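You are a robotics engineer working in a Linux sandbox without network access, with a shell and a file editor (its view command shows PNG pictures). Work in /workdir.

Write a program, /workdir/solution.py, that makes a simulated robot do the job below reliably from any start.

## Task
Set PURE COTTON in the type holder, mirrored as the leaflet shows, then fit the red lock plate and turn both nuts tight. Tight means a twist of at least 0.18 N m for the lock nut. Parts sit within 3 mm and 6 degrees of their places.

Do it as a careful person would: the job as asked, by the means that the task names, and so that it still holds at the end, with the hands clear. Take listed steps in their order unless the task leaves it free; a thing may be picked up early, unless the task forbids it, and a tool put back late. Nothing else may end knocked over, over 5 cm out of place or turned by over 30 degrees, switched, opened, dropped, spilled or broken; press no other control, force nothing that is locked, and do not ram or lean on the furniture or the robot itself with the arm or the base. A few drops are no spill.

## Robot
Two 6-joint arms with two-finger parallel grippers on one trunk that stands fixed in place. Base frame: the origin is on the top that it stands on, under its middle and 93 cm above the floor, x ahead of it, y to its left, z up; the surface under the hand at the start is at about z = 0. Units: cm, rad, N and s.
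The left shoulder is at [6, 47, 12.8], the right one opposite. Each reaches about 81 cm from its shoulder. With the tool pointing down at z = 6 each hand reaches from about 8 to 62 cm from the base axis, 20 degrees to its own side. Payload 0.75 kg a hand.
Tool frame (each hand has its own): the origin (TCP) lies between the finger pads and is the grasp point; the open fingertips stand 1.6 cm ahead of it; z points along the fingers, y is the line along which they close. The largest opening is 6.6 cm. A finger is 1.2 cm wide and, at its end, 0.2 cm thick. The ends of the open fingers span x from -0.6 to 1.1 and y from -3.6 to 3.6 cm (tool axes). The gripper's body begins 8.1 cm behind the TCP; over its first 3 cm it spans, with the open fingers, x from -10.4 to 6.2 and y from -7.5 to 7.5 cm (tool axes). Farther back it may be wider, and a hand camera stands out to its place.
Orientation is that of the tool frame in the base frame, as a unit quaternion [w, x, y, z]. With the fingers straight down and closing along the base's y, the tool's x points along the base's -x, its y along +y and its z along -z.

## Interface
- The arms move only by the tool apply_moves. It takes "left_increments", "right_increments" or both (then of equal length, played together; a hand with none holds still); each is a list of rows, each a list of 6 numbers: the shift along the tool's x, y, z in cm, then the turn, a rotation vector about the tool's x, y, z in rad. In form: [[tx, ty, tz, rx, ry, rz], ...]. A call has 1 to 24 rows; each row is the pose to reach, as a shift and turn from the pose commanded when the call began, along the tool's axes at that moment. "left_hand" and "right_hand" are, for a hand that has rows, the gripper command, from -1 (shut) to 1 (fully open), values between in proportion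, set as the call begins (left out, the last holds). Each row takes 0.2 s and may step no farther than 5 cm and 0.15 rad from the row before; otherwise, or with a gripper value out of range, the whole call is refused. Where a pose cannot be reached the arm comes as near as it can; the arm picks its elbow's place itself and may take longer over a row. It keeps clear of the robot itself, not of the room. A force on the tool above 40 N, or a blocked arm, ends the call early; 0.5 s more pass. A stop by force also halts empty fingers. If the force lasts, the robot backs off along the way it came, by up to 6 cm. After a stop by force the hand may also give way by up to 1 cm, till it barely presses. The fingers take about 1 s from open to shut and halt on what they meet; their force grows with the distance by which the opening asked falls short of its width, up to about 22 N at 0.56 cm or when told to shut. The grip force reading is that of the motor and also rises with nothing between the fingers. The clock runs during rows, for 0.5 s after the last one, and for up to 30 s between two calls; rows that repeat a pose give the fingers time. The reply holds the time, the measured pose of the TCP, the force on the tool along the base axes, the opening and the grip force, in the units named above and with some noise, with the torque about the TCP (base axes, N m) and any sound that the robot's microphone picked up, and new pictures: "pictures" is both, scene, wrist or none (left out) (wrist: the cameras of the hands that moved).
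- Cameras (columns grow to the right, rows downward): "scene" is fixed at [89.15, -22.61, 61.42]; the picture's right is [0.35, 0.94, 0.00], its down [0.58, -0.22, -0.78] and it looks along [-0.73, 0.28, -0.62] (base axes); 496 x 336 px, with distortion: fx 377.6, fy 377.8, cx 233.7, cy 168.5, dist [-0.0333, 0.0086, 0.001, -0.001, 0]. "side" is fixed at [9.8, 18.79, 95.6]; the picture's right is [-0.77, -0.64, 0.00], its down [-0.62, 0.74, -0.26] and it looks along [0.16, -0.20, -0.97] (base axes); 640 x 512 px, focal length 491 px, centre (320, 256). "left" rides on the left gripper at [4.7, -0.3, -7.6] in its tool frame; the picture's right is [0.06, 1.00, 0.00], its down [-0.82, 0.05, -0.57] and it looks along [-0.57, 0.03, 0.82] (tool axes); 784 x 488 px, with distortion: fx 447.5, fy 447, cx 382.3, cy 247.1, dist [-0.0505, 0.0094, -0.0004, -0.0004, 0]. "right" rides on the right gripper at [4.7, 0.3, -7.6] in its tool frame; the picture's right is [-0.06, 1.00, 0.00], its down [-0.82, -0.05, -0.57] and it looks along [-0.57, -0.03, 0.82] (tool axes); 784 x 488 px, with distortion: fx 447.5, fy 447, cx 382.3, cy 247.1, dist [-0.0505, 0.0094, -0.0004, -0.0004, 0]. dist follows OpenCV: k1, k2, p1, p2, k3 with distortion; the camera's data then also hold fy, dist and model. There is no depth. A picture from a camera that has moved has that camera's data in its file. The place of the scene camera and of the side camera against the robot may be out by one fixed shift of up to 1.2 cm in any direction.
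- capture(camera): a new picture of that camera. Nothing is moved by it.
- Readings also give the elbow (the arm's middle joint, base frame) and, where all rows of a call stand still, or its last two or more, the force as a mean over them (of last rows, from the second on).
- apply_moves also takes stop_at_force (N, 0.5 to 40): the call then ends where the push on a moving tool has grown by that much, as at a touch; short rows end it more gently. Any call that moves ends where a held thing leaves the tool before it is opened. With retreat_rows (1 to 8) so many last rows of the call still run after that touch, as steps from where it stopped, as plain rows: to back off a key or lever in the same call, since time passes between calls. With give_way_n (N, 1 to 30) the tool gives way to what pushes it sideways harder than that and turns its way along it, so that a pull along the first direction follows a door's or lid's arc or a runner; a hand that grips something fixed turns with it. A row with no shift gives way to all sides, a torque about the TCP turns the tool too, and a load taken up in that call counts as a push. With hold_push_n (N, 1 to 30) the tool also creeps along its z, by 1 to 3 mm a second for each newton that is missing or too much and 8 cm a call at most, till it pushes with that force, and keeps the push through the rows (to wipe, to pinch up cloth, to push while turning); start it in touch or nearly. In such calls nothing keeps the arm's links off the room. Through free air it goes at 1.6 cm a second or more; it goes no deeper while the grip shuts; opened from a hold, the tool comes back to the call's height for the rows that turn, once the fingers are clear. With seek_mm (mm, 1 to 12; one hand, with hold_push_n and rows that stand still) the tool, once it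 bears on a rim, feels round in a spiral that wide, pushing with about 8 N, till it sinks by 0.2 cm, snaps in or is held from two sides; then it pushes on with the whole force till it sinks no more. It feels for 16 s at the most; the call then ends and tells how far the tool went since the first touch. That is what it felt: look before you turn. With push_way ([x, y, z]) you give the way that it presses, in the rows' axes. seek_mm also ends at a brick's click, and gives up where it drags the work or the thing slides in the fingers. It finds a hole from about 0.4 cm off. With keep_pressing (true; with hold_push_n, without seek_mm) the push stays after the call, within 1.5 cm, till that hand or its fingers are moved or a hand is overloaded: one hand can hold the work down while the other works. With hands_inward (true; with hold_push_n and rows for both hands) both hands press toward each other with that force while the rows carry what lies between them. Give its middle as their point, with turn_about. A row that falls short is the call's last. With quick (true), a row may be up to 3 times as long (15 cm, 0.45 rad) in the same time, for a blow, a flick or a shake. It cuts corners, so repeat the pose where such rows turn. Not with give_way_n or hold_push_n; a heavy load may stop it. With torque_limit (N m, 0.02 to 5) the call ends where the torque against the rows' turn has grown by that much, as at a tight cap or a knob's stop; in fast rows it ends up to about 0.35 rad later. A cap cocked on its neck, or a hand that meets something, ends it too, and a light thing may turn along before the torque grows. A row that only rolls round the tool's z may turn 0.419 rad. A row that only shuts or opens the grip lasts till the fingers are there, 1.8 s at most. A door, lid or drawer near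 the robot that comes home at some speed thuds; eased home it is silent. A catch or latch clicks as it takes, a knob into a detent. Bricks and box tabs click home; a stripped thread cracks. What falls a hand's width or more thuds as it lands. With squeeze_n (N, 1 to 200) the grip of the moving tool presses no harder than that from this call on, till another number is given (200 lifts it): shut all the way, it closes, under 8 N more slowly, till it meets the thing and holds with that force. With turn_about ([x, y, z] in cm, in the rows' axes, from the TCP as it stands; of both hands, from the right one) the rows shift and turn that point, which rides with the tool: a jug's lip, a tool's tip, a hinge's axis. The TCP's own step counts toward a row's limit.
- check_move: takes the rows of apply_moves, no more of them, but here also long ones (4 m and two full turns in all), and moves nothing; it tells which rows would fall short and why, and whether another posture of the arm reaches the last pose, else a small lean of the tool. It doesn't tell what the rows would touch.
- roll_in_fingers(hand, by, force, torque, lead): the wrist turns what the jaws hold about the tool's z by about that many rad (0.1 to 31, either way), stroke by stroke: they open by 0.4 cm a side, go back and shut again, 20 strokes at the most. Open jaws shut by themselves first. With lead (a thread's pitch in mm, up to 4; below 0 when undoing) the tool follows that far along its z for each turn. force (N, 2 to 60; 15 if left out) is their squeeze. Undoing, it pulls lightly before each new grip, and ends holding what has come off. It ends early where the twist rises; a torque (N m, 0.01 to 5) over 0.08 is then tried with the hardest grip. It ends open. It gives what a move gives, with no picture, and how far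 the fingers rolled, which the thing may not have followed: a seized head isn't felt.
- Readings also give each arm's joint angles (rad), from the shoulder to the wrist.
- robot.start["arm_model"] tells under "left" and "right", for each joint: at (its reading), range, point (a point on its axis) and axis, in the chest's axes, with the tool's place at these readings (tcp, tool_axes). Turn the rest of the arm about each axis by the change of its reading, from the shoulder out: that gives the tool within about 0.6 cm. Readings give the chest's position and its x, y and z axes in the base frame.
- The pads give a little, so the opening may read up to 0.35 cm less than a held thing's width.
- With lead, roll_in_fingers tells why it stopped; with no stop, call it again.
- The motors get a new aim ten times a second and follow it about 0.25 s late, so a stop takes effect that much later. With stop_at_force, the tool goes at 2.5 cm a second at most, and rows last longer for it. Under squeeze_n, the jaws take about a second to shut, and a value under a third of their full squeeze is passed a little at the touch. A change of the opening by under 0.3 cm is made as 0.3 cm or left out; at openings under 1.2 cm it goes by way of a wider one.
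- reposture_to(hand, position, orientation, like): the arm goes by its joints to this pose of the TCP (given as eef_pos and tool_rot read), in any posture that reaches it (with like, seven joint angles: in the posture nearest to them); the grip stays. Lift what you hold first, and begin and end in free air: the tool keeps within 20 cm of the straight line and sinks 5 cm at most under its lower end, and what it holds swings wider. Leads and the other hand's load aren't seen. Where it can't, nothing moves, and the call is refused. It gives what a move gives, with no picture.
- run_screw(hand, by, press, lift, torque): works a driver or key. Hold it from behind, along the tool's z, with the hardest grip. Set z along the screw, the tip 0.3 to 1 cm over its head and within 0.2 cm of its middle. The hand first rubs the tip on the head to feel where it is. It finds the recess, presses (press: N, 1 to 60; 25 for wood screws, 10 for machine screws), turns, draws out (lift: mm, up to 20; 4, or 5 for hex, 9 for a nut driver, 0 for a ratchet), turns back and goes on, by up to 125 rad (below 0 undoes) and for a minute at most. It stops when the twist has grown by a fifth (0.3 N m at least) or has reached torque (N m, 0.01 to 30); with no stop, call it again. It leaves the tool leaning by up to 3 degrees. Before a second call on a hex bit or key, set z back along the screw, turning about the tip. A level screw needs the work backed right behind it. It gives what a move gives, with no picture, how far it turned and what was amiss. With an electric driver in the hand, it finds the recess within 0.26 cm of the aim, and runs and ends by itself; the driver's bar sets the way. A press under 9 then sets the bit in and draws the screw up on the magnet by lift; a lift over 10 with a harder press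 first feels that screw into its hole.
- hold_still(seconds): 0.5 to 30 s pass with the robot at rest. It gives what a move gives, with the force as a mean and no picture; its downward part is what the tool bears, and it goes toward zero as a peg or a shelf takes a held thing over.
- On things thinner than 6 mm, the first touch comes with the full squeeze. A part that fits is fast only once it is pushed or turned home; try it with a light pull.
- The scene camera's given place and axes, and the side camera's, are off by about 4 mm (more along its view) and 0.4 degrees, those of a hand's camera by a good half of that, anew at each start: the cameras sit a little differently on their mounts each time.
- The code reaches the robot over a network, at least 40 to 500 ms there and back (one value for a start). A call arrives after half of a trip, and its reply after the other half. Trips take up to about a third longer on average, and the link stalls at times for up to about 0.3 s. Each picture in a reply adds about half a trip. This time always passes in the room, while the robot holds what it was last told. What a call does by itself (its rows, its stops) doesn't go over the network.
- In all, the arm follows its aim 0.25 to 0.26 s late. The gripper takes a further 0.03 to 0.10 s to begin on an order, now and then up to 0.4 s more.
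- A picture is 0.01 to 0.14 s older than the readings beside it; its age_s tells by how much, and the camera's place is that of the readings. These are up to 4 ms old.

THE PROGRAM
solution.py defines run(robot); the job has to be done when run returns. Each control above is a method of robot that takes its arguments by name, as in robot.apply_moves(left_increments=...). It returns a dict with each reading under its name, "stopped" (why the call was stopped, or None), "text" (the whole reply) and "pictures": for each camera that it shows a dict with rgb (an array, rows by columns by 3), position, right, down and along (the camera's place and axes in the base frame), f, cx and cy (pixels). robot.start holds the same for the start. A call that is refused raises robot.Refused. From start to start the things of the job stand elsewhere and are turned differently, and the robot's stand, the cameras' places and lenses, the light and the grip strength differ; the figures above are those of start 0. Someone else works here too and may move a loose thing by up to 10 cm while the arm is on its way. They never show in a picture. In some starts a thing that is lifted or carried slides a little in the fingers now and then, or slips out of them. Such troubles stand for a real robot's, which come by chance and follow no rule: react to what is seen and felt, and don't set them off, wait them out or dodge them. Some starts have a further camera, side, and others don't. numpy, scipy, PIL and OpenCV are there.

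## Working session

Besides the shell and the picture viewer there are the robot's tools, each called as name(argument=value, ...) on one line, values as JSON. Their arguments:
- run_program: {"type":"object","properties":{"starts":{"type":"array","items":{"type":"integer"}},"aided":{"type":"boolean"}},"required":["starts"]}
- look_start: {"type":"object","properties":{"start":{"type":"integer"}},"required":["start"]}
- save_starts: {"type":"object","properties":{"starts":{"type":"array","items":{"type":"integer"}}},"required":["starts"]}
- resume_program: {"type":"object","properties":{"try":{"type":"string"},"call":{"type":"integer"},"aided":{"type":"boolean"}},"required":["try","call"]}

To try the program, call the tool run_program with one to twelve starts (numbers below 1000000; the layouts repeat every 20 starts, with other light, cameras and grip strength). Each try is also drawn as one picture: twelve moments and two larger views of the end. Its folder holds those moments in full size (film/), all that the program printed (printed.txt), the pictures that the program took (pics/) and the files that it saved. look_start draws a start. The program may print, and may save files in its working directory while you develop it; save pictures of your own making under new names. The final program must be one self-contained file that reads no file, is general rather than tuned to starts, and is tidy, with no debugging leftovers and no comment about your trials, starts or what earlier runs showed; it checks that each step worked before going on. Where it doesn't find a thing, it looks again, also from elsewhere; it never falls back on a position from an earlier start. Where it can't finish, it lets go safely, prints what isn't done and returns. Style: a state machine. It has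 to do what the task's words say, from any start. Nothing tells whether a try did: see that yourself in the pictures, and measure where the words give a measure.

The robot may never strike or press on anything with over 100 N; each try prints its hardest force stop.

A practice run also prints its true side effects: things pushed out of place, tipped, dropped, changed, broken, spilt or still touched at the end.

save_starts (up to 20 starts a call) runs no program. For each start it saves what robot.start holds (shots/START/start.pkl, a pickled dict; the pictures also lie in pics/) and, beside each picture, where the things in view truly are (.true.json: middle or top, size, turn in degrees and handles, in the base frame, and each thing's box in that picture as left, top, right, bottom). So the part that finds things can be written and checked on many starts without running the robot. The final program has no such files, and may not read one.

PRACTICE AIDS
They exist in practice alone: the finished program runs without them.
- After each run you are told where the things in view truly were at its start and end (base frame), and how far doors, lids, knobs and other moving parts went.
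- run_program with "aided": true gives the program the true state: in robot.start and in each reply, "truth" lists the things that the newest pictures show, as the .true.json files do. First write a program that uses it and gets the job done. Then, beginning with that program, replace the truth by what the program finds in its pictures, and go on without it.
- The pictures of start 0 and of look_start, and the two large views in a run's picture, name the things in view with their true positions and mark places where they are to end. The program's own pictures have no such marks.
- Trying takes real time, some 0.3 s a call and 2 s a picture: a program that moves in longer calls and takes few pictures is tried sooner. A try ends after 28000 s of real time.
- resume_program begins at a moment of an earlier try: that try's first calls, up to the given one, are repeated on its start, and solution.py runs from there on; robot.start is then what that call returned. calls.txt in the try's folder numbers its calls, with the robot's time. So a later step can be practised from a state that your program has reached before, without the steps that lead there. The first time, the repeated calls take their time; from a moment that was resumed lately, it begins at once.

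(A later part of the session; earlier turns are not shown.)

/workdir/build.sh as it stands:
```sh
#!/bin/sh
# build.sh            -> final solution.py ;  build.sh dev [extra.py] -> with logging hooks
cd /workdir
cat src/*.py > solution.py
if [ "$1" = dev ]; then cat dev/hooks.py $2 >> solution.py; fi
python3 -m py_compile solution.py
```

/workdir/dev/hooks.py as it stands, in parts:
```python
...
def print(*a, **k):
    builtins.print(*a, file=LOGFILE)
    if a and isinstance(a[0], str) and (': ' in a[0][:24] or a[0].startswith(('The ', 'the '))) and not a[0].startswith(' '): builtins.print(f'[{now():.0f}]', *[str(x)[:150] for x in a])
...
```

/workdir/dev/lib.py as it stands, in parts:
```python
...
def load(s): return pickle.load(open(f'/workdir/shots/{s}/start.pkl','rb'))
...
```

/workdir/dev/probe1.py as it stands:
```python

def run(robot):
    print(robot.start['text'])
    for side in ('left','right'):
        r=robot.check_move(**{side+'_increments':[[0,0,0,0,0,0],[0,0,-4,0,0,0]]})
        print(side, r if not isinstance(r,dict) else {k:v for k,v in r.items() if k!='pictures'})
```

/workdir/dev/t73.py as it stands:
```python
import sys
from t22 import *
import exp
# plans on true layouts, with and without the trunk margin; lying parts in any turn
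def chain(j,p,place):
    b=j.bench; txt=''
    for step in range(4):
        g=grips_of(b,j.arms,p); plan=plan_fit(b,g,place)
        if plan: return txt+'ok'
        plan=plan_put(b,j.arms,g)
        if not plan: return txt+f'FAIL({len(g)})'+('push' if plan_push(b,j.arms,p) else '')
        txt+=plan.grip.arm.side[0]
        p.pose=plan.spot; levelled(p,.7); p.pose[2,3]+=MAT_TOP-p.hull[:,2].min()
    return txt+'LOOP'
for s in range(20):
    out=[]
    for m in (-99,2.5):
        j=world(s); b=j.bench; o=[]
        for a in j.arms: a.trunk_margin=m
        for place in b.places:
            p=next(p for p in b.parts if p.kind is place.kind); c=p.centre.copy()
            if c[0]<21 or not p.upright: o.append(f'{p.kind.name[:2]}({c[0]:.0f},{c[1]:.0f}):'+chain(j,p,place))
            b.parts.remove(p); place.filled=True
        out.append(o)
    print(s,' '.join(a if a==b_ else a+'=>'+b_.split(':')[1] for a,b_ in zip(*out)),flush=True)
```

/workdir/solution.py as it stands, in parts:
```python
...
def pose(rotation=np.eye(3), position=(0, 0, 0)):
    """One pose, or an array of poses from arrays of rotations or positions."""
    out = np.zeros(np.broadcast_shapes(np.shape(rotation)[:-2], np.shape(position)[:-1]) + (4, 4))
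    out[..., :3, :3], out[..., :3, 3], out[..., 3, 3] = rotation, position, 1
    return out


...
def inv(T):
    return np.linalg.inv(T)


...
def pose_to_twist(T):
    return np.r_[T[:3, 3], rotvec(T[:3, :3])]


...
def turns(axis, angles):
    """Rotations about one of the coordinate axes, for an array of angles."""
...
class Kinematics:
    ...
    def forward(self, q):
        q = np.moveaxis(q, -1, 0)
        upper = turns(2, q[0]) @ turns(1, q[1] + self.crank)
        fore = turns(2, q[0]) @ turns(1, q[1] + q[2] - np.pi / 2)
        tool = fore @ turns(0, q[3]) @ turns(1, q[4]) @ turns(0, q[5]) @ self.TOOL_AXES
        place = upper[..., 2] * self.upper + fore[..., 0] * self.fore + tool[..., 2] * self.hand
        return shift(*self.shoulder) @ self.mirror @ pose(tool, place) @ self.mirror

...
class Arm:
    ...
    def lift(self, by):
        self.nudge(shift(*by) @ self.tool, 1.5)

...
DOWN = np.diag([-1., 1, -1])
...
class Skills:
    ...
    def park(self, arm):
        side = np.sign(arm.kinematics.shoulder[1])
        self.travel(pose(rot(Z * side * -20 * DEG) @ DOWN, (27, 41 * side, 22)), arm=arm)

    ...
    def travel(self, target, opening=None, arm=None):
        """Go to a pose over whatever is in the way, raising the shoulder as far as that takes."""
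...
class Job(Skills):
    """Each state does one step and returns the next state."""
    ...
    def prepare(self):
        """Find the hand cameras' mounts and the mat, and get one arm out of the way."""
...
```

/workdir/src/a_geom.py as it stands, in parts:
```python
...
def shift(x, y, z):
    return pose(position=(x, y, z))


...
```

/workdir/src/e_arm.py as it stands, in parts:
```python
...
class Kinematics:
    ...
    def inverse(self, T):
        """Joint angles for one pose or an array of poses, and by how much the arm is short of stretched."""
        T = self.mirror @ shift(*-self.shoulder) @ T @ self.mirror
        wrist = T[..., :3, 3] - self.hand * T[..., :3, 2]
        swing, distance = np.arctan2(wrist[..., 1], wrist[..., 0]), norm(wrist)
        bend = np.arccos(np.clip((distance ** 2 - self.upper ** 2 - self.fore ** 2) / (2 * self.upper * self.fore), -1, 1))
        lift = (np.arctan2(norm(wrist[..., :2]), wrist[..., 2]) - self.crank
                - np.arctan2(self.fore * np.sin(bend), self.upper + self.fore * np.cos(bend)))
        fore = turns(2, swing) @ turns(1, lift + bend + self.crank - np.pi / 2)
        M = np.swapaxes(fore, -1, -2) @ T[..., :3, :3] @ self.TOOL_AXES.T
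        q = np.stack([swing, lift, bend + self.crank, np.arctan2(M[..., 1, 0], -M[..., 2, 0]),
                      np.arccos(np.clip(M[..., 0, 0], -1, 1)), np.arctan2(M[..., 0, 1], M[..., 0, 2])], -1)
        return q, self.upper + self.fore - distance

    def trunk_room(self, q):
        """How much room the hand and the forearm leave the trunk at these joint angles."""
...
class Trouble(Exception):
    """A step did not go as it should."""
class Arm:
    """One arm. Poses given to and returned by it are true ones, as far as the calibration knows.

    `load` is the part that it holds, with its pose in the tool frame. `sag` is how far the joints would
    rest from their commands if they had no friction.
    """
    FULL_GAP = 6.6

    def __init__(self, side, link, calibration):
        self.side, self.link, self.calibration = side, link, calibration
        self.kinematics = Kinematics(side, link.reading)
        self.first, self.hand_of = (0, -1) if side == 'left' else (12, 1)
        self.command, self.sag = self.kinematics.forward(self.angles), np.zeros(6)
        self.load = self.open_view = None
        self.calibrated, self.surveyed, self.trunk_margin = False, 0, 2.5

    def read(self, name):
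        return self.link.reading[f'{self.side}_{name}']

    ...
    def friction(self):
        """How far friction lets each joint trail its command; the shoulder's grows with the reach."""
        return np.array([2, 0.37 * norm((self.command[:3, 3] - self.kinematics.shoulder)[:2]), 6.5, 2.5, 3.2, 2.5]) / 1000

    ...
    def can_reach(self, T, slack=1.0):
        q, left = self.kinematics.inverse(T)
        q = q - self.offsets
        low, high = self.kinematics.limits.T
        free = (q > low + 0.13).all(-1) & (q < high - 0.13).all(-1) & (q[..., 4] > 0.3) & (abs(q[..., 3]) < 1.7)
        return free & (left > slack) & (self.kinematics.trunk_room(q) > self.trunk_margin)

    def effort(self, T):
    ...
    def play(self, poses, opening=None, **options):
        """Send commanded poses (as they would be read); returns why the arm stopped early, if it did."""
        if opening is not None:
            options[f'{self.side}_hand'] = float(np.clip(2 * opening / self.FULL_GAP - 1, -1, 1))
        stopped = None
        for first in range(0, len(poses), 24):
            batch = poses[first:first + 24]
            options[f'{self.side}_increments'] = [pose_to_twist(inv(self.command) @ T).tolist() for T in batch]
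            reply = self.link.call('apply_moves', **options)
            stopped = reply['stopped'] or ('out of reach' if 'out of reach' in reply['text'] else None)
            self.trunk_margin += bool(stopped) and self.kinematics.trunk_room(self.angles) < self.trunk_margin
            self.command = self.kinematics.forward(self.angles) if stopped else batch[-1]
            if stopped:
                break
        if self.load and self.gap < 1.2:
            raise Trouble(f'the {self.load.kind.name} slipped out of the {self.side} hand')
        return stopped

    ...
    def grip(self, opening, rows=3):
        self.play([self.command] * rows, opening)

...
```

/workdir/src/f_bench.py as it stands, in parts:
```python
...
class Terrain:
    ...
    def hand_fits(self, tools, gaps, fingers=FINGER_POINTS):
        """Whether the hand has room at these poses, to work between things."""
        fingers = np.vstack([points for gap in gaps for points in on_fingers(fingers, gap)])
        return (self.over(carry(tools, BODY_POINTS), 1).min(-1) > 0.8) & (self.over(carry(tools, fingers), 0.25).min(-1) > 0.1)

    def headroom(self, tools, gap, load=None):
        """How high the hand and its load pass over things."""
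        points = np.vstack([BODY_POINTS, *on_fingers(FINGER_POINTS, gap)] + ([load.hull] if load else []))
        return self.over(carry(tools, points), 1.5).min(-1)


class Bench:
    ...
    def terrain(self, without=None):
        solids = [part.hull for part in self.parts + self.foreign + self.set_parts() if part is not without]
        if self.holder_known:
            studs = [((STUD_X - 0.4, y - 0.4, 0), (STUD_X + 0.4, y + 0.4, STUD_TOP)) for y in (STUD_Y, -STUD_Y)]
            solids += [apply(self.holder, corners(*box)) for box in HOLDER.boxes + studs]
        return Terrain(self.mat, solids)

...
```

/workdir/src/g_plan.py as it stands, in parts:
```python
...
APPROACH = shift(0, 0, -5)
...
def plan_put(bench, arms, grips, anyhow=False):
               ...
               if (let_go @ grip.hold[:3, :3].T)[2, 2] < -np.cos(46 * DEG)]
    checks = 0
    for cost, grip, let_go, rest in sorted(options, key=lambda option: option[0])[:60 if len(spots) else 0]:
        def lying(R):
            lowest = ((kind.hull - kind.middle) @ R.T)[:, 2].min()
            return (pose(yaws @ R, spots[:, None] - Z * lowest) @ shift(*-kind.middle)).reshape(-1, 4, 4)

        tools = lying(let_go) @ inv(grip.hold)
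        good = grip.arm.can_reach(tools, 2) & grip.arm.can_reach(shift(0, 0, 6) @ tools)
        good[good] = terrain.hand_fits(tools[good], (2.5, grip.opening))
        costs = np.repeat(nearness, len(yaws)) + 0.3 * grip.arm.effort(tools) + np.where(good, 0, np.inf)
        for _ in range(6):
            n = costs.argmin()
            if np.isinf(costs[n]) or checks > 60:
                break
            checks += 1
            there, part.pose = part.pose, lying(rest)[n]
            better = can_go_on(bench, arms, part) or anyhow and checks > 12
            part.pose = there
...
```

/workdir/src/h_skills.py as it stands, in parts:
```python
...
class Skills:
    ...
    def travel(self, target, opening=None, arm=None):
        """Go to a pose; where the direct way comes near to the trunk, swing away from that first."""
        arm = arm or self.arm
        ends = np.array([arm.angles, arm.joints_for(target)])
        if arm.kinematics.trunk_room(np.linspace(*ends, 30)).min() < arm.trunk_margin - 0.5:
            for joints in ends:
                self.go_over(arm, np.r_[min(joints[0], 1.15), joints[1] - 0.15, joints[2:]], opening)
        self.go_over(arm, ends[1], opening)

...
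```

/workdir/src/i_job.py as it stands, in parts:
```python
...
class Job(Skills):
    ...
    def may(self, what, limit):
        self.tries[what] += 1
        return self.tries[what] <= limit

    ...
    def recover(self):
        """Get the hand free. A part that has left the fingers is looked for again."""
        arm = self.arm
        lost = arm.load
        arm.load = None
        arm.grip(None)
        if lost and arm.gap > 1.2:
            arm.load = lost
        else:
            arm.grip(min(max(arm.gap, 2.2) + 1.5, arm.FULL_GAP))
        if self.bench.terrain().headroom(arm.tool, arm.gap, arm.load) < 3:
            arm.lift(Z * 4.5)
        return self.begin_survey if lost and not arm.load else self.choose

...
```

```bash
cd /workdir; python3 - <<'E'
def sub(p,a,b):
    s=open(p).read(); assert s.count(a)==1,(p,a,s.count(a)); open(p,'w').write(s.replace(a,b))
sub('src/e_arm.py','''            self.trunk_margin += bool(stopped) and self.kinematics.trunk_room(self.angles) < self.trunk_margin
''','')
sub('src/e_arm.py','''        self.calibrated, self.surveyed, self.trunk_margin = False, 0, 2.5
''','''        self.calibrated, self.surveyed, self.barred = False, 0, []
''')
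sub('src/e_arm.py','''    rest from their commands if they had no friction.
    """
    FULL_GAP = 6.6
''','''    rest from their commands if they had no friction. `barred` are postures that it was stopped short of.
    """
    FULL_GAP, TRUNK_MARGIN = 6.6, 2.5
''')
sub('src/e_arm.py','''        return free & (left > slack) & (self.kinematics.trunk_room(q) > self.trunk_margin)
''','''        for joints in self.barred:
            free &= abs(q - joints).max(-1) > 0.15
        return free & (left > slack) & (self.kinematics.trunk_room(q) > self.TRUNK_MARGIN)
''')
sub('src/e_arm.py','''        if stopped:
            raise Trouble(f'the {self.side} arm was stopped: {stopped}')
''','''        if stopped:
            self.barred = self.barred[-5:] + [self.kinematics.inverse(poses[-1])[0]]
            raise Trouble(f'the {self.side} arm was stopped: {stopped}')
''')
sub('src/h_skills.py','arm.trunk_margin - 0.5','arm.TRUNK_MARGIN - 0.5')
sub('src/i_job.py','''        if self.bench.terrain().headroom(arm.tool, arm.gap, arm.load) < 3:
''','''        if self.bench.terrain().headroom(arm.tool, arm.gap, arm.load) < 3 and self.may(('lift', self.tries['step']), 2):
''')
sub('dev/t73.py','a.trunk_margin=m','a.TRUNK_MARGIN=m')
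E
sed -n 18,50p src/h_skills.py; sed -n 885,905p /dev/null; cd runs/035_start209; awk '{t=$2; if (NR>1 && t>760 && t<900) printf "%s:%s(%.1f)%s ", $1, t, t-p, ($4=="capture"?"C":""); p=t}' calls.txt
```

```text
    def park(self, arm):
        side = np.sign(arm.kinematics.shoulder[1])
        self.travel(pose(rot(Z * side * -20 * DEG) @ DOWN, (27, 41 * side, 22)), arm=arm)

    def use(self, arm):
        if arm is not self.arm:
            self.park(self.arm)
            self.arm = arm

    def travel(self, target, opening=None, arm=None):
        """Go to a pose; where the direct way comes near to the trunk, swing away from that first."""
        arm = arm or self.arm
        ends = np.array([arm.angles, arm.joints_for(target)])
        if arm.kinematics.trunk_room(np.linspace(*ends, 30)).min() < arm.TRUNK_MARGIN - 0.5:
            for joints in ends:
                self.go_over(arm, np.r_[min(joints[0], 1.15), joints[1] - 0.15, joints[2:]], opening)
        self.go_over(arm, ends[1], opening)

    def go_over(self, arm, joints, opening):
        """Take the joints to these angles, with the shoulder raised as far as the things in the way ask for."""
        way = np.linspace(arm.angles, joints, 30)
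        raises = np.outer(np.arange(0, 0.6, 0.05), (0, -1, 0, 0, 0, 0))
        tools = arm.kinematics.forward(way + raises[:, None] + arm.offsets)
        room = self.bench.terrain().headroom(tools, max(arm.gap, opening or 0), arm.load)
        needed = np.minimum(2.3, np.maximum(room[0, 0] + np.arange(30), 0) - 0.05)
        needed = np.minimum(needed, np.maximum(room[0, -1] + np.arange(30)[::-1], 0) - 0.05)
        up = raises[np.minimum((room - needed).min(1), 0).argmax()]
        arm.follow(way[0], way[-1], -up[1], opening=opening)

    def look_at(self, point, distance, bearing, slant, arms=None, earlier=()):
        """A picture of a point, taken as nearly as can be from that bearing and slant, unlike earlier ones."""
        wanted = rot(Z * bearing) @ rot(Y * slant) @ -Z
411:761.3(3.0) 412:761.4(0.1)C 413:763.9(2.5) 414:764.0(0.1)C 415:767.2(3.2) 416:767.3(0.1)C 417:770.0(2.7) 418:770.1(0.1)C 419:773.1(3.0) 420:773.2(0.1)C 421:776.5(3.3) 422:776.6(0.1)C 423:780.0(3.4) 424:782.8(2.8) 425:782.9(0.1)C 426:785.8(2.9) 427:785.9(0.1)C 428:788.3(2.4) 429:788.4(0.1)C 430:792.1(3.7) 431:792.5(0.4)C 432:799.3(6.8) 433:799.4(0.1)C 434:804.3(4.9) 435:804.4(0.1)C 436:810.8(6.4) 437:810.9(0.1)C 438:820.0(9.1) 439:820.1(0.1)C 440:822.3(2.2) 441:823.9(1.6) 442:825.5(1.6) 443:827.6(2.1) 444:829.4(1.8) 445:831.2(1.8) 446:835.5(4.3) 447:835.5(0.0)C 448:837.9(2.4) 449:839.5(1.6) 450:841.1(1.6) 451:843.1(2.0) 452:843.2(0.1)C 453:847.3(4.1) 454:847.4(0.1)C 455:852.3(4.9) 456:852.4(0.1)C 457:858.5(6.1) 458:858.6(0.1)C 459:861.0(2.4) 460:862.7(1.7) 461:864.7(2.0) 462:866.1(1.4) 463:868.0(1.9) 464:869.9(1.9) 465:873.5(3.6) 466:873.6(0.1)C 467:875.9(2.3) 468:877.6(1.7) 469:879.2(1.6) 470:881.2(2.0) 471:881.3(0.1)C 472:884.3(3.0) 473:884.4(0.1)C 474:886.5(2.1) 475:887.9(1.4) 476:889.9(2.0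) 477:891.8(1.9) 478:893.6(1.8) 479:899.0(5.4) 
```

```bash
cd /workdir/runs/035_start209; awk '{t=$2; if (NR>1 && t>560 && t<765) printf "%s:%s(%.1f)%s ", $1, t, t-p, ($4=="capture"?"C":""); p=t}' calls.txt; echo; ls pics | sed -n 150,200p | grep png | tr '\n' ' '; cat pics/080_*.json | head -c 600
```

```text
320:560.7(3.9) 321:560.8(0.1)C 322:566.5(5.7) 323:569.3(2.8) 324:569.4(0.1)C 325:574.3(4.9) 326:574.4(0.1)C 327:578.1(3.7) 328:578.2(0.1)C 329:582.8(4.6) 330:582.9(0.1)C 331:587.4(4.5) 332:587.5(0.1)C 333:591.7(4.2) 334:591.8(0.1)C 335:595.9(4.1) 336:596.0(0.1)C 337:601.2(5.2) 338:601.3(0.1)C 339:605.9(4.6) 340:606.0(0.1)C 341:609.7(3.7) 342:609.8(0.1)C 343:618.4(8.6) 344:618.5(0.1)C 345:626.9(8.4) 346:627.0(0.1)C 347:634.3(7.3) 348:634.4(0.1)C 349:642.9(8.5) 350:643.0(0.1)C 351:646.7(3.7) 352:646.8(0.1)C 353:651.5(4.7) 354:651.6(0.1)C 355:654.3(2.7) 356:654.4(0.1)C 357:657.7(3.3) 358:657.8(0.1)C 359:663.3(5.5) 360:663.4(0.1)C 361:670.4(7.0) 362:670.5(0.1)C 363:674.1(3.6) 364:674.2(0.1)C 365:676.7(2.5) 366:676.8(0.1)C 367:679.7(2.9) 368:679.8(0.1)C 369:683.0(3.2) 370:683.1(0.1)C 371:686.2(3.1) 372:686.3(0.1)C 373:688.7(2.4) 374:688.8(0.1)C 375:691.7(2.9) 376:691.9(0.2)C 377:694.8(2.9) 378:694.9(0.1)C 379:697.9(3.0) 380:698.0(0.1)C 381:703.3(5.3) 382:706.5(3.2) 383:706.6(0.1)C 384:709.2(2.6) 385:709.3(0.1)C 386:712.7(3.4) 387:712.8(0.1)C 388:715.3(2.5) 389:715.4(0.1)C 390:717.8(2.4) 391:717.9(0.1)C 392:721.2(3.3) 393:721.3(0.1)C 394:726.5(5.2) 395:729.2(2.7) 396:729.3(0.1)C 397:733.8(4.5) 398:733.9(0.1)C 399:739.2(5.3) 400:739.3(0.1)C 401:744.0(4.7) 402:744.1(0.1)C 403:747.4(3.3) 404:747.5(0.1)C 405:751.7(4.2) 406:751.8(0.1)C 407:754.7(2.9) 408:754.8(0.1)C 409:758.2(3.4) 410:758.3(0.1)C 411:761.3(3.0) 412:761.4(0.1)C 413:763.9(2.5) 414:764.0(0.1)C 
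268_right.png 275_right.png 277_right.png 285_right.png 289_right.png 292_left.png 300_left.png 302_left.png 314_left.png 318_left.png 320_left.png 323_left.png 326_left.png 328_left.png 337_left.png 345_left.png 354_left.png 365_right.png 368_right.png 371_right.png 373_right.png 375_right.png 377_right.png 379_right.png 381_right.png 383_right.png cat: 'pics/080_*.json': No such file or directory
```

```bash
cd /workdir/runs/035_start209; python3 - <<'E'
L=[l.split() for l in open('calls.txt')]
t=[float(l[1]) for l in L]; d=[0]+[b-a for a,b in zip(t,t[1:])]
for i in range(2,len(L)-3):
    if L[i][3]==L[i+1][3]==L[i-1][3]=='apply_moves' and .9<d[i]<1.35 and .9<d[i+1]<1.35: print(' '.join(f"{L[k][0]}:{t[k]}({d[k]:.1f}){'C'*(L[k][3]=='capture')}" for k in range(i-2,i+4)))
E
```

```text
302:521.5(0.0)C 303:522.9(1.4) 304:524.1(1.2) 305:525.3(1.2) 306:527.2(1.9) 307:528.2(1.0)
305:525.3(1.2) 306:527.2(1.9) 307:528.2(1.0) 308:529.4(1.2) 309:530.6(1.2) 310:536.1(5.5)
306:527.2(1.9) 307:528.2(1.0) 308:529.4(1.2) 309:530.6(1.2) 310:536.1(5.5) 311:536.2(0.1)C
312:542.0(5.8) 313:545.9(3.9) 314:547.1(1.2) 315:548.3(1.2) 316:549.4(1.1) 317:550.6(1.2)
313:545.9(3.9) 314:547.1(1.2) 315:548.3(1.2) 316:549.4(1.1) 317:550.6(1.2) 318:551.8(1.2)
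314:547.1(1.2) 315:548.3(1.2) 316:549.4(1.1) 317:550.6(1.2) 318:551.8(1.2) 319:556.8(5.0)
315:548.3(1.2) 316:549.4(1.1) 317:550.6(1.2) 318:551.8(1.2) 319:556.8(5.0) 320:560.7(3.9)
```

```bash
cd /workdir; cp dev/probe1.py solution.py
```

```text
(no output)
```

resume_program(try="035_start209", call=313)

```text
start 209: the program ran to its end; ended at 546 s after 2 calls; force stops 0; side effects: none; picture: runs/038_start209/film.png
truly, at the start (base frame, cm): type holder middle [34.0, 0.6, 2.7], turned -90.0 degrees; diamond type middle [37.0, 19.2, 2.3], turned 178.0 degrees; letter e type middle [26.5, 1.7, 2.3], turned 134.0 degrees; letter r type middle [55.6, 12.1, 0.9], turned -103.0 degrees; letter u type middle [28.1, -15.7, 2.3], turned 75.0 degrees; letter p type middle [18.8, -9.3, 1.1], turned -90.0 degrees; diamond type middle [47.0, -21.3, 2.3], turned 7.0 degrees; letter n type middle [23.8, -6.0, 2.3], turned 65.0 degrees; letter o type middle [22.3, 1.1, 2.3], turned 172.0 degrees; letter t type middle [38.8, -21.8, 2.3], turned 72.0 degrees; letter t type middle [53.6, -0.3, 2.3], turned 15.0 degrees; letter o type middle [33.7, -21.8, 2.3], turned 10.0 degrees; letter c type middle [22.7, 20.4, 2.3], turned 116.0 degrees; lock plate middle [45.9, 3.0, 1.6], turned -107.0 degrees; lock nut middle [31.7, 14.3, 1.8], turned 8.0 degrees; lock nut middle [35.4, -16.1, 1.8], turned -97.0 degrees
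truly, at the end (base frame, cm): type holder middle [33.9, 1.5, 2.7], turned -90.0 degrees; diamond type middle [36.2, 8.3, 3.3], turned -90.0 degrees; letter e type middle [36.2, 6.5, 3.3], turned -90.0 degrees; letter r type middle [26.5, 0.5, 2.3], turned -178.0 degrees; letter u type middle [28.1, -15.7, 2.3], turned 75.0 degrees; letter p type middle [18.8, -9.3, 1.1], turned -90.0 degrees; diamond type middle [47.0, -21.3, 2.3], turned 7.0 degrees; letter n type middle [31.7, 8.4, 3.3], turned 90.0 degrees; letter o type middle [31.7, 6.5, 3.3], turned -90.0 degrees; letter t type middle [31.7, 4.6, 3.3], turned -90.0 degrees; letter t type middle [31.7, 2.9, 3.3], turned -90.0 degrees; letter o type middle [31.7, 1.0, 3.3], turned 90.0 degrees; letter c type middle [31.7, -0.9, 3.3], turned -90.0 degrees; lock plate middle [45.9, 3.0, 1.6], turned -107.0 degrees; lock nut middle [31.7, 14.3, 1.8], turned 8.0 degrees; lock nut middle [35.4, -16.1, 1.8], turned -97.0 degrees
time: 545.9
left_eef_pos: [52.64, 34.56, 33.67]
left_tool_rot: [0.087, 0.201, 0.975, -0.024]
left_contact_force: [-3.8, 0.3, -3.6]
left_wrist_torque: [0.16, 0.24, 0.03]
left_finger_gap: 6.6
left_grip_force: 0.1
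left_joint angles: [0.244, 0.726, 0.0, 0.021, 0.051, 2.218, -0.129]
left_elbow: [29.61, 41.1, 31.29]
right_eef_pos: [26.94, -40.77, 22.04]
right_tool_rot: [0.001, -0.157, 0.987, 0.019]
right_contact_force: [-0.8, 0.1, -0.2]
right_wrist_torque: [-0.01, 0.0, 0.03]
right_finger_gap: 6.6
right_grip_force: 0.0
right_joint angles: [0.255, -0.468, 0.0, 2.047, 0.038, 1.559, -0.061]
right_elbow: [-2.0, -49.1, 42.31]
left joints allow a turn about the tool's z of: [0.0, 0.0]
chest position: [-0.01, -0.0, 12.81]
chest axes: [[1.0, 0.0, 0.0], [0.0, 1.0, 0.0], [0.0, 0.0, 1.0]]
stops so far: 1
stopped in row 14 (left hand): the arm was blocked; the commanded pose is now the measured one
left {'stopped': None, 'text': 'left hand would fall short: row 2 (row 2: the arm is stretched; short by 3.5 cm and 0.0 rad; no clear posture reaches the last pose from here; it does with the tool turned by [0.192, -0.489, 0.07] rad about the base axes)', 'left hand would fall short': 'row 2 (row 2: the arm is stretched; short by 3.5 cm and 0.0 rad; no clear posture reaches the last pose from here; it does with the tool turned by [0.192, -0.489, 0.07] rad about the base axes)'}
right {'stopped': None, 'text': 'every row is in reach', 'every row is in reach': ''}
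```

```bash
cd /workdir; ./build.sh; ls runs | tail -1
```

```text
038_start209
```

```bash
cd /workdir; cp dev/probe1.py solution.py; python3 - <<'E'
import json
for n in (292,300,302):
    d=json.load(open(f'/workdir/runs/035_start209/pics/{n}_left.json')); print(n,d['position'],d['along'])
E
```

```text
292 [20.44, 24.1, 16.58] [0.2839, -0.5389, -0.7931]
300 [31.61, -6.34, 16.37] [0.0147, 0.5642, -0.8254]
302 [31.56, -6.55, 14.42] [0.013, 0.5793, -0.815]
```

resume_program(try="035_start209", call=303)

```text
start 209: the program ran to its end; ended at 523 s after 2 calls; force stops 0; side effects: none; picture: runs/039_start209/film.png
truly, at the start (base frame, cm): type holder middle [34.0, 0.6, 2.7], turned -90.0 degrees; diamond type middle [37.0, 19.2, 2.3], turned 178.0 degrees; letter e type middle [26.5, 1.7, 2.3], turned 134.0 degrees; letter r type middle [55.6, 12.1, 0.9], turned -103.0 degrees; letter u type middle [28.1, -15.7, 2.3], turned 75.0 degrees; letter p type middle [18.8, -9.3, 1.1], turned -90.0 degrees; diamond type middle [47.0, -21.3, 2.3], turned 7.0 degrees; letter n type middle [23.8, -6.0, 2.3], turned 65.0 degrees; letter o type middle [22.3, 1.1, 2.3], turned 172.0 degrees; letter t type middle [38.8, -21.8, 2.3], turned 72.0 degrees; letter t type middle [53.6, -0.3, 2.3], turned 15.0 degrees; letter o type middle [33.7, -21.8, 2.3], turned 10.0 degrees; letter c type middle [22.7, 20.4, 2.3], turned 116.0 degrees; lock plate middle [45.9, 3.0, 1.6], turned -107.0 degrees; lock nut middle [31.7, 14.3, 1.8], turned 8.0 degrees; lock nut middle [35.4, -16.1, 1.8], turned -97.0 degrees
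truly, at the end (base frame, cm): type holder middle [33.9, 1.5, 2.7], turned -90.0 degrees; diamond type middle [36.2, 8.3, 3.3], turned -90.0 degrees; letter e type middle [36.2, 6.5, 3.3], turned -90.0 degrees; letter r type middle [26.5, 0.5, 2.3], turned -178.0 degrees; letter u type middle [28.1, -15.7, 2.3], turned 75.0 degrees; letter p type middle [18.8, -9.3, 1.1], turned -90.0 degrees; diamond type middle [47.0, -21.3, 2.3], turned 7.0 degrees; letter n type middle [31.7, 8.4, 3.3], turned 90.0 degrees; letter o type middle [31.7, 6.5, 3.3], turned -90.0 degrees; letter t type middle [31.7, 4.6, 3.3], turned -90.0 degrees; letter t type middle [31.7, 2.9, 3.3], turned -90.0 degrees; letter o type middle [31.7, 1.0, 3.3], turned 90.0 degrees; letter c type middle [31.7, -0.9, 3.3], turned -90.0 degrees; lock plate middle [45.9, 3.0, 1.6], turned -107.0 degrees; lock nut middle [31.7, 14.3, 1.8], turned 8.0 degrees; lock nut middle [35.4, -16.1, 1.8], turned -97.0 degrees
time: 522.9
left_eef_pos: [29.44, -0.7, 7.42]
left_tool_rot: [0.0, 0.946, -0.014, -0.323]
left_contact_force: [1.3, -0.8, -5.5]
left_wrist_torque: [0.17, 0.18, -0.18]
left_finger_gap: 6.6
left_grip_force: 0.1
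left_joint angles: [0.93, 1.203, 0.0, 0.195, 0.595, 2.098, -2.028]
left_elbow: [24.01, 22.8, 17.99]
left hand out of reach, approached as far as the arm can: row 2 (row 2: the arm is stretched; short by 2.4 cm and 0.052 rad)
right_eef_pos: [26.94, -40.77, 22.05]
right_tool_rot: [0.001, -0.157, 0.987, 0.019]
right_contact_force: [-1.0, 0.0, -0.2]
right_wrist_torque: [-0.01, 0.0, 0.03]
right_finger_gap: 6.6
right_grip_force: 0.0
right_joint angles: [0.255, -0.468, 0.0, 2.047, 0.038, 1.559, -0.061]
right_elbow: [-2.0, -49.1, 42.31]
left joints allow a turn about the tool's z of: [1.047, -5.061]
chest position: [-0.01, -0.0, 12.81]
chest axes: [[1.0, 0.0, 0.0], [0.0, 1.0, 0.0], [0.0, 0.0, 1.0]]
left {'stopped': None, 'text': 'left hand would fall short: row 2 (row 2: the arm is stretched; short by 3.9 cm and 0.0 rad; no clear posture reaches the last pose from here; it does with the tool turned by [-0.314, -0.349, 0.244] rad about the base axes)', 'left hand would fall short': 'row 2 (row 2: the arm is stretched; short by 3.9 cm and 0.0 rad; no clear posture reaches the last pose from here; it does with the tool turned by [-0.314, -0.349, 0.244] rad about the base axes)'}
right {'stopped': None, 'text': 'every row is in reach', 'every row is in reach': ''}
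```

resume_program(try="035_start209", call=301)

```text
start 209: the program ran to its end; ended at 522 s after 2 calls; force stops 0; side effects: none; picture: runs/040_start209/film.png
truly, at the start (base frame, cm): type holder middle [34.0, 0.6, 2.7], turned -90.0 degrees; diamond type middle [37.0, 19.2, 2.3], turned 178.0 degrees; letter e type middle [26.5, 1.7, 2.3], turned 134.0 degrees; letter r type middle [55.6, 12.1, 0.9], turned -103.0 degrees; letter u type middle [28.1, -15.7, 2.3], turned 75.0 degrees; letter p type middle [18.8, -9.3, 1.1], turned -90.0 degrees; diamond type middle [47.0, -21.3, 2.3], turned 7.0 degrees; letter n type middle [23.8, -6.0, 2.3], turned 65.0 degrees; letter o type middle [22.3, 1.1, 2.3], turned 172.0 degrees; letter t type middle [38.8, -21.8, 2.3], turned 72.0 degrees; letter t type middle [53.6, -0.3, 2.3], turned 15.0 degrees; letter o type middle [33.7, -21.8, 2.3], turned 10.0 degrees; letter c type middle [22.7, 20.4, 2.3], turned 116.0 degrees; lock plate middle [45.9, 3.0, 1.6], turned -107.0 degrees; lock nut middle [31.7, 14.3, 1.8], turned 8.0 degrees; lock nut middle [35.4, -16.1, 1.8], turned -97.0 degrees
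truly, at the end (base frame, cm): type holder middle [33.9, 1.5, 2.7], turned -90.0 degrees; diamond type middle [36.2, 8.3, 3.3], turned -90.0 degrees; letter e type middle [36.2, 6.5, 3.3], turned -90.0 degrees; letter r type middle [26.5, 0.5, 2.3], turned -178.0 degrees; letter u type middle [28.1, -15.7, 2.3], turned 75.0 degrees; letter p type middle [18.8, -9.3, 1.1], turned -90.0 degrees; diamond type middle [47.0, -21.3, 2.3], turned 7.0 degrees; letter n type middle [31.7, 8.4, 3.3], turned 90.0 degrees; letter o type middle [31.7, 6.5, 3.3], turned -90.0 degrees; letter t type middle [31.7, 4.6, 3.3], turned -90.0 degrees; letter t type middle [31.7, 2.9, 3.3], turned -90.0 degrees; letter o type middle [31.7, 1.0, 3.3], turned 90.0 degrees; letter c type middle [31.7, -0.9, 3.3], turned -90.0 degrees; lock plate middle [45.9, 3.0, 1.6], turned -107.0 degrees; lock nut middle [31.7, 14.3, 1.8], turned 8.0 degrees; lock nut middle [35.4, -16.1, 1.8], turned -97.0 degrees
time: 521.5
left_eef_pos: [29.28, -0.61, 6.01]
left_tool_rot: [-0.009, 0.943, -0.01, -0.333]
left_contact_force: [1.3, -0.8, -2.8]
left_wrist_torque: [0.25, 0.23, -0.21]
left_finger_gap: 4.74
left_grip_force: 0.1
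left_joint angles: [0.93, 1.229, 0.0, 0.199, 0.6, 2.096, -2.026]
left_elbow: [24.11, 22.7, 17.29]
right_eef_pos: [26.94, -40.77, 22.05]
right_tool_rot: [0.001, -0.157, 0.987, 0.019]
right_contact_force: [-1.0, 0.0, -0.2]
right_wrist_torque: [-0.01, 0.0, 0.03]
right_finger_gap: 6.6
right_grip_force: 0.0
right_joint angles: [0.255, -0.468, 0.0, 2.047, 0.038, 1.559, -0.061]
right_elbow: [-2.0, -49.1, 42.31]
left joints allow a turn about the tool's z of: [0.175, 0.0]
chest position: [-0.01, -0.0, 12.81]
chest axes: [[1.0, 0.0, 0.0], [0.0, 1.0, 0.0], [0.0, 0.0, 1.0]]
left {'stopped': None, 'text': 'left hand would fall short: row 2 (row 2: joint 2 at its end (1 is at the shoulder); short by 4.1 cm and 0.0 rad; no clear posture reaches the last pose from here; it does with the tool turned by [-0.297, -0.367, 0.227] rad about the base axes)', 'left hand would fall short': 'row 2 (row 2: joint 2 at its end (1 is at the shoulder); short by 4.1 cm and 0.0 rad; no clear posture reaches the last pose from here; it does with the tool turned by [-0.297, -0.367, 0.227] rad about the base axes)'}
right {'stopped': None, 'text': 'every row is in reach', 'every row is in reach': ''}
```

resume_program(try="035_start209", call=312)

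```text
start 209: the program ran to its end; ended at 542 s after 2 calls; force stops 0; side effects: none; picture: runs/041_start209/film.png
truly, at the start (base frame, cm): type holder middle [34.0, 0.6, 2.7], turned -90.0 degrees; diamond type middle [37.0, 19.2, 2.3], turned 178.0 degrees; letter e type middle [26.5, 1.7, 2.3], turned 134.0 degrees; letter r type middle [55.6, 12.1, 0.9], turned -103.0 degrees; letter u type middle [28.1, -15.7, 2.3], turned 75.0 degrees; letter p type middle [18.8, -9.3, 1.1], turned -90.0 degrees; diamond type middle [47.0, -21.3, 2.3], turned 7.0 degrees; letter n type middle [23.8, -6.0, 2.3], turned 65.0 degrees; letter o type middle [22.3, 1.1, 2.3], turned 172.0 degrees; letter t type middle [38.8, -21.8, 2.3], turned 72.0 degrees; letter t type middle [53.6, -0.3, 2.3], turned 15.0 degrees; letter o type middle [33.7, -21.8, 2.3], turned 10.0 degrees; letter c type middle [22.7, 20.4, 2.3], turned 116.0 degrees; lock plate middle [45.9, 3.0, 1.6], turned -107.0 degrees; lock nut middle [31.7, 14.3, 1.8], turned 8.0 degrees; lock nut middle [35.4, -16.1, 1.8], turned -97.0 degrees
truly, at the end (base frame, cm): type holder middle [33.9, 1.5, 2.7], turned -90.0 degrees; diamond type middle [36.2, 8.3, 3.3], turned -90.0 degrees; letter e type middle [36.2, 6.5, 3.3], turned -90.0 degrees; letter r type middle [26.5, 0.5, 2.3], turned -178.0 degrees; letter u type middle [28.1, -15.7, 2.3], turned 75.0 degrees; letter p type middle [18.8, -9.3, 1.1], turned -90.0 degrees; diamond type middle [47.0, -21.3, 2.3], turned 7.0 degrees; letter n type middle [31.7, 8.4, 3.3], turned 90.0 degrees; letter o type middle [31.7, 6.5, 3.3], turned -90.0 degrees; letter t type middle [31.7, 4.6, 3.3], turned -90.0 degrees; letter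 t type middle [31.7, 2.9, 3.3], turned -90.0 degrees; letter o type middle [31.7, 1.0, 3.3], turned 90.0 degrees; letter c type middle [31.7, -0.9, 3.3], turned -90.0 degrees; lock plate middle [45.9, 3.0, 1.6], turned -107.0 degrees; lock nut middle [31.7, 14.3, 1.8], turned 8.0 degrees; lock nut middle [35.4, -16.1, 1.8], turned -97.0 degrees
time: 542.0
left_eef_pos: [42.61, 18.11, 40.63]
left_tool_rot: [0.186, 0.784, 0.588, 0.076]
left_contact_force: [-5.4, 4.1, -17.0]
left_wrist_torque: [-0.12, -0.3, 0.0]
left_finger_gap: 6.6
left_grip_force: 0.1
left_joint angles: [0.695, 0.592, 0.0, 0.017, -0.073, 2.131, -1.213]
left_elbow: [22.71, 33.1, 34.39]
right_eef_pos: [26.94, -40.77, 22.04]
right_tool_rot: [0.001, -0.157, 0.987, 0.019]
right_contact_force: [-0.8, 0.1, -0.2]
right_wrist_torque: [-0.01, 0.0, 0.03]
right_finger_gap: 6.6
right_grip_force: 0.0
right_joint angles: [0.255, -0.468, 0.0, 2.047, 0.038, 1.559, -0.061]
right_elbow: [-2.0, -49.1, 42.31]
left joints allow a turn about the tool's z of: [1.92, -4.014]
chest position: [-0.01, -0.0, 12.81]
chest axes: [[1.0, 0.0, 0.0], [0.0, 1.0, 0.0], [0.0, 0.0, 1.0]]
left {'stopped': None, 'text': 'every row is in reach', 'every row is in reach': ''}
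right {'stopped': None, 'text': 'every row is in reach', 'every row is in reach': ''}
```

```bash
cd /workdir; ./build.sh; ls runs | tail -1
```

```text
041_start209
```

```bash
cd /workdir; ./build.sh; grep -c "def trunk_room" solution.py
cp -r src backups/src9; grep -n "lift(\|let_go(" src/*.py
```

```text
1
src/e_arm.py:268:    def lift(self, by):
src/h_skills.py:170:    def let_go(self, opening, back):
src/h_skills.py:174:        self.arm.lift(back)
src/i_job.py:279:        arm.lift(Z * 4)
src/i_job.py:290:        arm.lift(tool[:3, :3] @ APPROACH[:3, 3] - 0.5 * unit(way))
src/i_job.py:306:        self.let_go(min(plan.grip.opening + 0.6, arm.FULL_GAP), tool[:3, :3] @ APPROACH[:3, 3])
src/i_job.py:359:        self.let_go(self.arm.gap + (0.5 if place.kind is PLATE else 1.6), Z * 4.5)
src/i_job.py:465:        arm.lift(Z * 5)
src/i_job.py:481:            arm.lift(Z * 4.5)
src/i_job.py:502:            self.let_go(max(arm.gap, self.NUT_OPENING), Z * 5)
```

```bash
cd /workdir; python3 - <<'E'
def sub(p,a,b):
    s=open(p).read(); assert s.count(a)==1,(p,a,s.count(a)); open(p,'w').write(s.replace(a,b))
sub('src/e_arm.py','''        """Joint angles for one pose or an array of poses, and by how much the arm is short of stretched."""
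''','''        """Joint angles for one pose or an array of poses, and by how much the arm is short of stretched.

        The elbow stays a little bent even for a pose that is too far, or it might snap through.
        """
''')
sub('src/e_arm.py','''(2 * self.upper * self.fore), -1, 1))''','''(2 * self.upper * self.fore), -1, np.cos(0.12)))''')
sub('src/g_plan.py','''        good = grip.arm.can_reach(tools, 2) & grip.arm.can_reach(shift(0, 0, 6) @ tools)
        good[good] = terrain.hand_fits(tools[good], (2.5, grip.opening))
''','''        good = grip.arm.can_reach(tools, 2) & grip.arm.can_reach(shift(0, 0, 6) @ tools)
        good[good] = terrain.hand_fits(tools[good], (2.5, grip.opening)) & grip.arm.can_reach(tools[good] @ APPROACH, 0.5)
''')
E
cd dev; time python3 t73.py
```

```text
0 di(20,21):lok R(52,9):llok C(18,-1):ok
1 R(18,5):rok
2 
3 T(18,-21):rok T(18,24):lok lo(20,6):rok
4 E(24,-26):rrok lo(20,22):lok
5 N(16,-25):ok O(14,6):lok T(18,-16):ok T(18,0):ok
6 P(56,-6):rlok N(18,-17):rok
7 di(18,1):ok E(30,-30):rlok R(14,17):lok P(20,16):ok N(21,-16):ok O(19,11):ok
8 R(18,-1):ok U(13,-12):lok=>rok di(13,-24):rok O(29,-30):rlok C(13,-5):lok=>llok lo(20,-12):ok
9 R(56,12):llok P(19,-9):lok
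10 di(17,7):ok T(18,14):ok
11 U(33,-25):rlok N(42,-25):rrok
12 O(19,13):lok
13 di(18,12):ok R(20,-22):ok di(32,-30):rlok T(20,-26):ok
14 di(19,21):lok R(30,26):lok N(41,-25):rrok
15 E(17,-24):ok T(16,14):ok O(16,8):ok C(14,-12):lok=>rok
16 N(19,-17):rok
17 U(33,-25):rlok P(26,26):lok T(39,-25):rlok
18 R(19,19):lok P(19,-1):rok
19 U(20,-9):ok P(20,8):ok O(13,4):rrok T(16,15):ok O(20,-16):ok C(20,3):ok
real	1m7.781s
user	1m6.011s
sys	0m2.138s
```

```bash
cd /workdir; cat > dev/probe3.py <<'E'

import pickle,re
def run(robot):
    job=Job(robot); job.prepare(); job.park(job.arms[0])
    rng=np.random.default_rng(2); out=[]; terrain=job.bench.terrain(); detours=0
    for arm in job.arms:
        K=arm.kinematics; N=400000
        z=np.where(rng.random(N)<.5,rng.uniform(1.5,9,N),rng.uniform(8,36,N))
        tilt=np.radians(rng.uniform(0,52,N)); way=rng.uniform(0,6.28,N)
        R=Rotation.from_rotvec(np.c_[np.cos(way),np.sin(way),0*way]*tilt[:,None]).as_matrix()@turns(2,rng.uniform(0,6.28,N))@DOWN
        T=pose(R,np.c_[rng.uniform(0,62,N),rng.uniform(-38,38,N),z])[:12000]
        T=T[arm.can_reach(T,.2)]; T=T[terrain.hand_fits(T,[6.6])]; Q=K.inverse(T)[0]; print(len(Q))
        for n in range(700):
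            a,b=Q[2*n],Q[2*n+1]
            if K.trunk_room(np.linspace(a,b,30)).min()<2 or K.trunk_room(np.linspace(arm.joints,a,30)).min()<2: detours+=1; continue
            up=np.eye(6)[1]*-rng.uniform(.05,.35)
            W=np.vstack([np.linspace(arm.joints,a+up,10)[1:],a,np.linspace(a+up,b+up,13),b])
            rows=[pose_to_twist(inv(arm.command)@P).tolist() for P in K.forward(W)]
            try: text=robot.check_move(**{arm.side+'_increments':rows})['text']
            except robot.Refused as e: text='refused '+str(e)
            out.append((arm.side,W,text))
    pickle.dump(out,open('probe.pkl','wb'))
    print(len(out),detours,sum(o[2]=='every row is in reach' for o in out))
E
cat src/*.py dev/probe3.py > solution.py
```

```text
(no output)
```

run_program(starts=[7], aided=true)

```text
start 7: the program ran to its end; ended at 181 s after 1366 calls; force stops 0; side effects: none; picture: runs/042_start7/film.png
truly, at the start (base frame, cm): type holder middle [29.0, -4.4, 2.7], turned -90.0 degrees; diamond type middle [18.1, 0.7, 2.3], turned 166.0 degrees; letter e type middle [30.3, -30.0, 0.8], turned -83.0 degrees; letter r type middle [13.6, 17.1, 0.9], turned 83.0 degrees; letter u type middle [41.0, -19.4, 2.3], turned 55.0 degrees; letter p type middle [19.9, 16.3, 2.3], turned 117.0 degrees; diamond type middle [35.0, -16.7, 2.3], turned 113.0 degrees; letter n type middle [20.6, -15.7, 2.3], turned -108.0 degrees; letter o type middle [40.2, -13.9, 2.3], turned 57.0 degrees; letter t type middle [39.9, -27.3, 2.3], turned 23.0 degrees; letter t type middle [47.9, 12.3, 2.3], turned 34.0 degrees; letter o type middle [18.8, 11.2, 2.3], turned 68.0 degrees; letter c type middle [39.3, 15.1, 2.3], turned -36.0 degrees; lock plate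 middle [27.8, 12.2, 1.6], turned -175.0 degrees; lock nut middle [37.6, -7.8, 1.8], turned -172.0 degrees; lock nut middle [47.2, -3.4, 1.8], turned -30.0 degrees
truly, at the end (base frame, cm): type holder middle [29.0, -4.4, 2.7], turned -90.0 degrees; diamond type middle [18.1, 0.7, 2.3], turned 166.0 degrees; letter e type middle [30.3, -30.0, 0.8], turned -83.0 degrees; letter r type middle [13.6, 17.1, 0.9], turned 83.0 degrees; letter u type middle [41.0, -19.4, 2.3], turned 55.0 degrees; letter p type middle [19.9, 16.3, 2.3], turned 117.0 degrees; diamond type middle [35.0, -16.7, 2.3], turned 113.0 degrees; letter n type middle [20.6, -15.7, 2.3], turned -108.0 degrees; letter o type middle [40.2, -13.9, 2.3], turned 57.0 degrees; letter t type middle [39.9, -27.3, 2.3], turned 23.0 degrees; letter t type middle [47.9, 12.3, 2.3], turned 34.0 degrees; letter o type middle [18.8, 11.2, 2.3], turned 68.0 degrees; letter c type middle [39.3, 15.1, 2.3], turned -36.0 degrees; lock plate middle [27.8, 12.2, 1.6], turned -175.0 degrees; lock nut middle [37.6, -7.8, 1.8], turned -172.0 degrees; lock nut middle [47.2, -3.4, 1.8], turned -30.0 degrees
3257
3202
1364 36 1056
```

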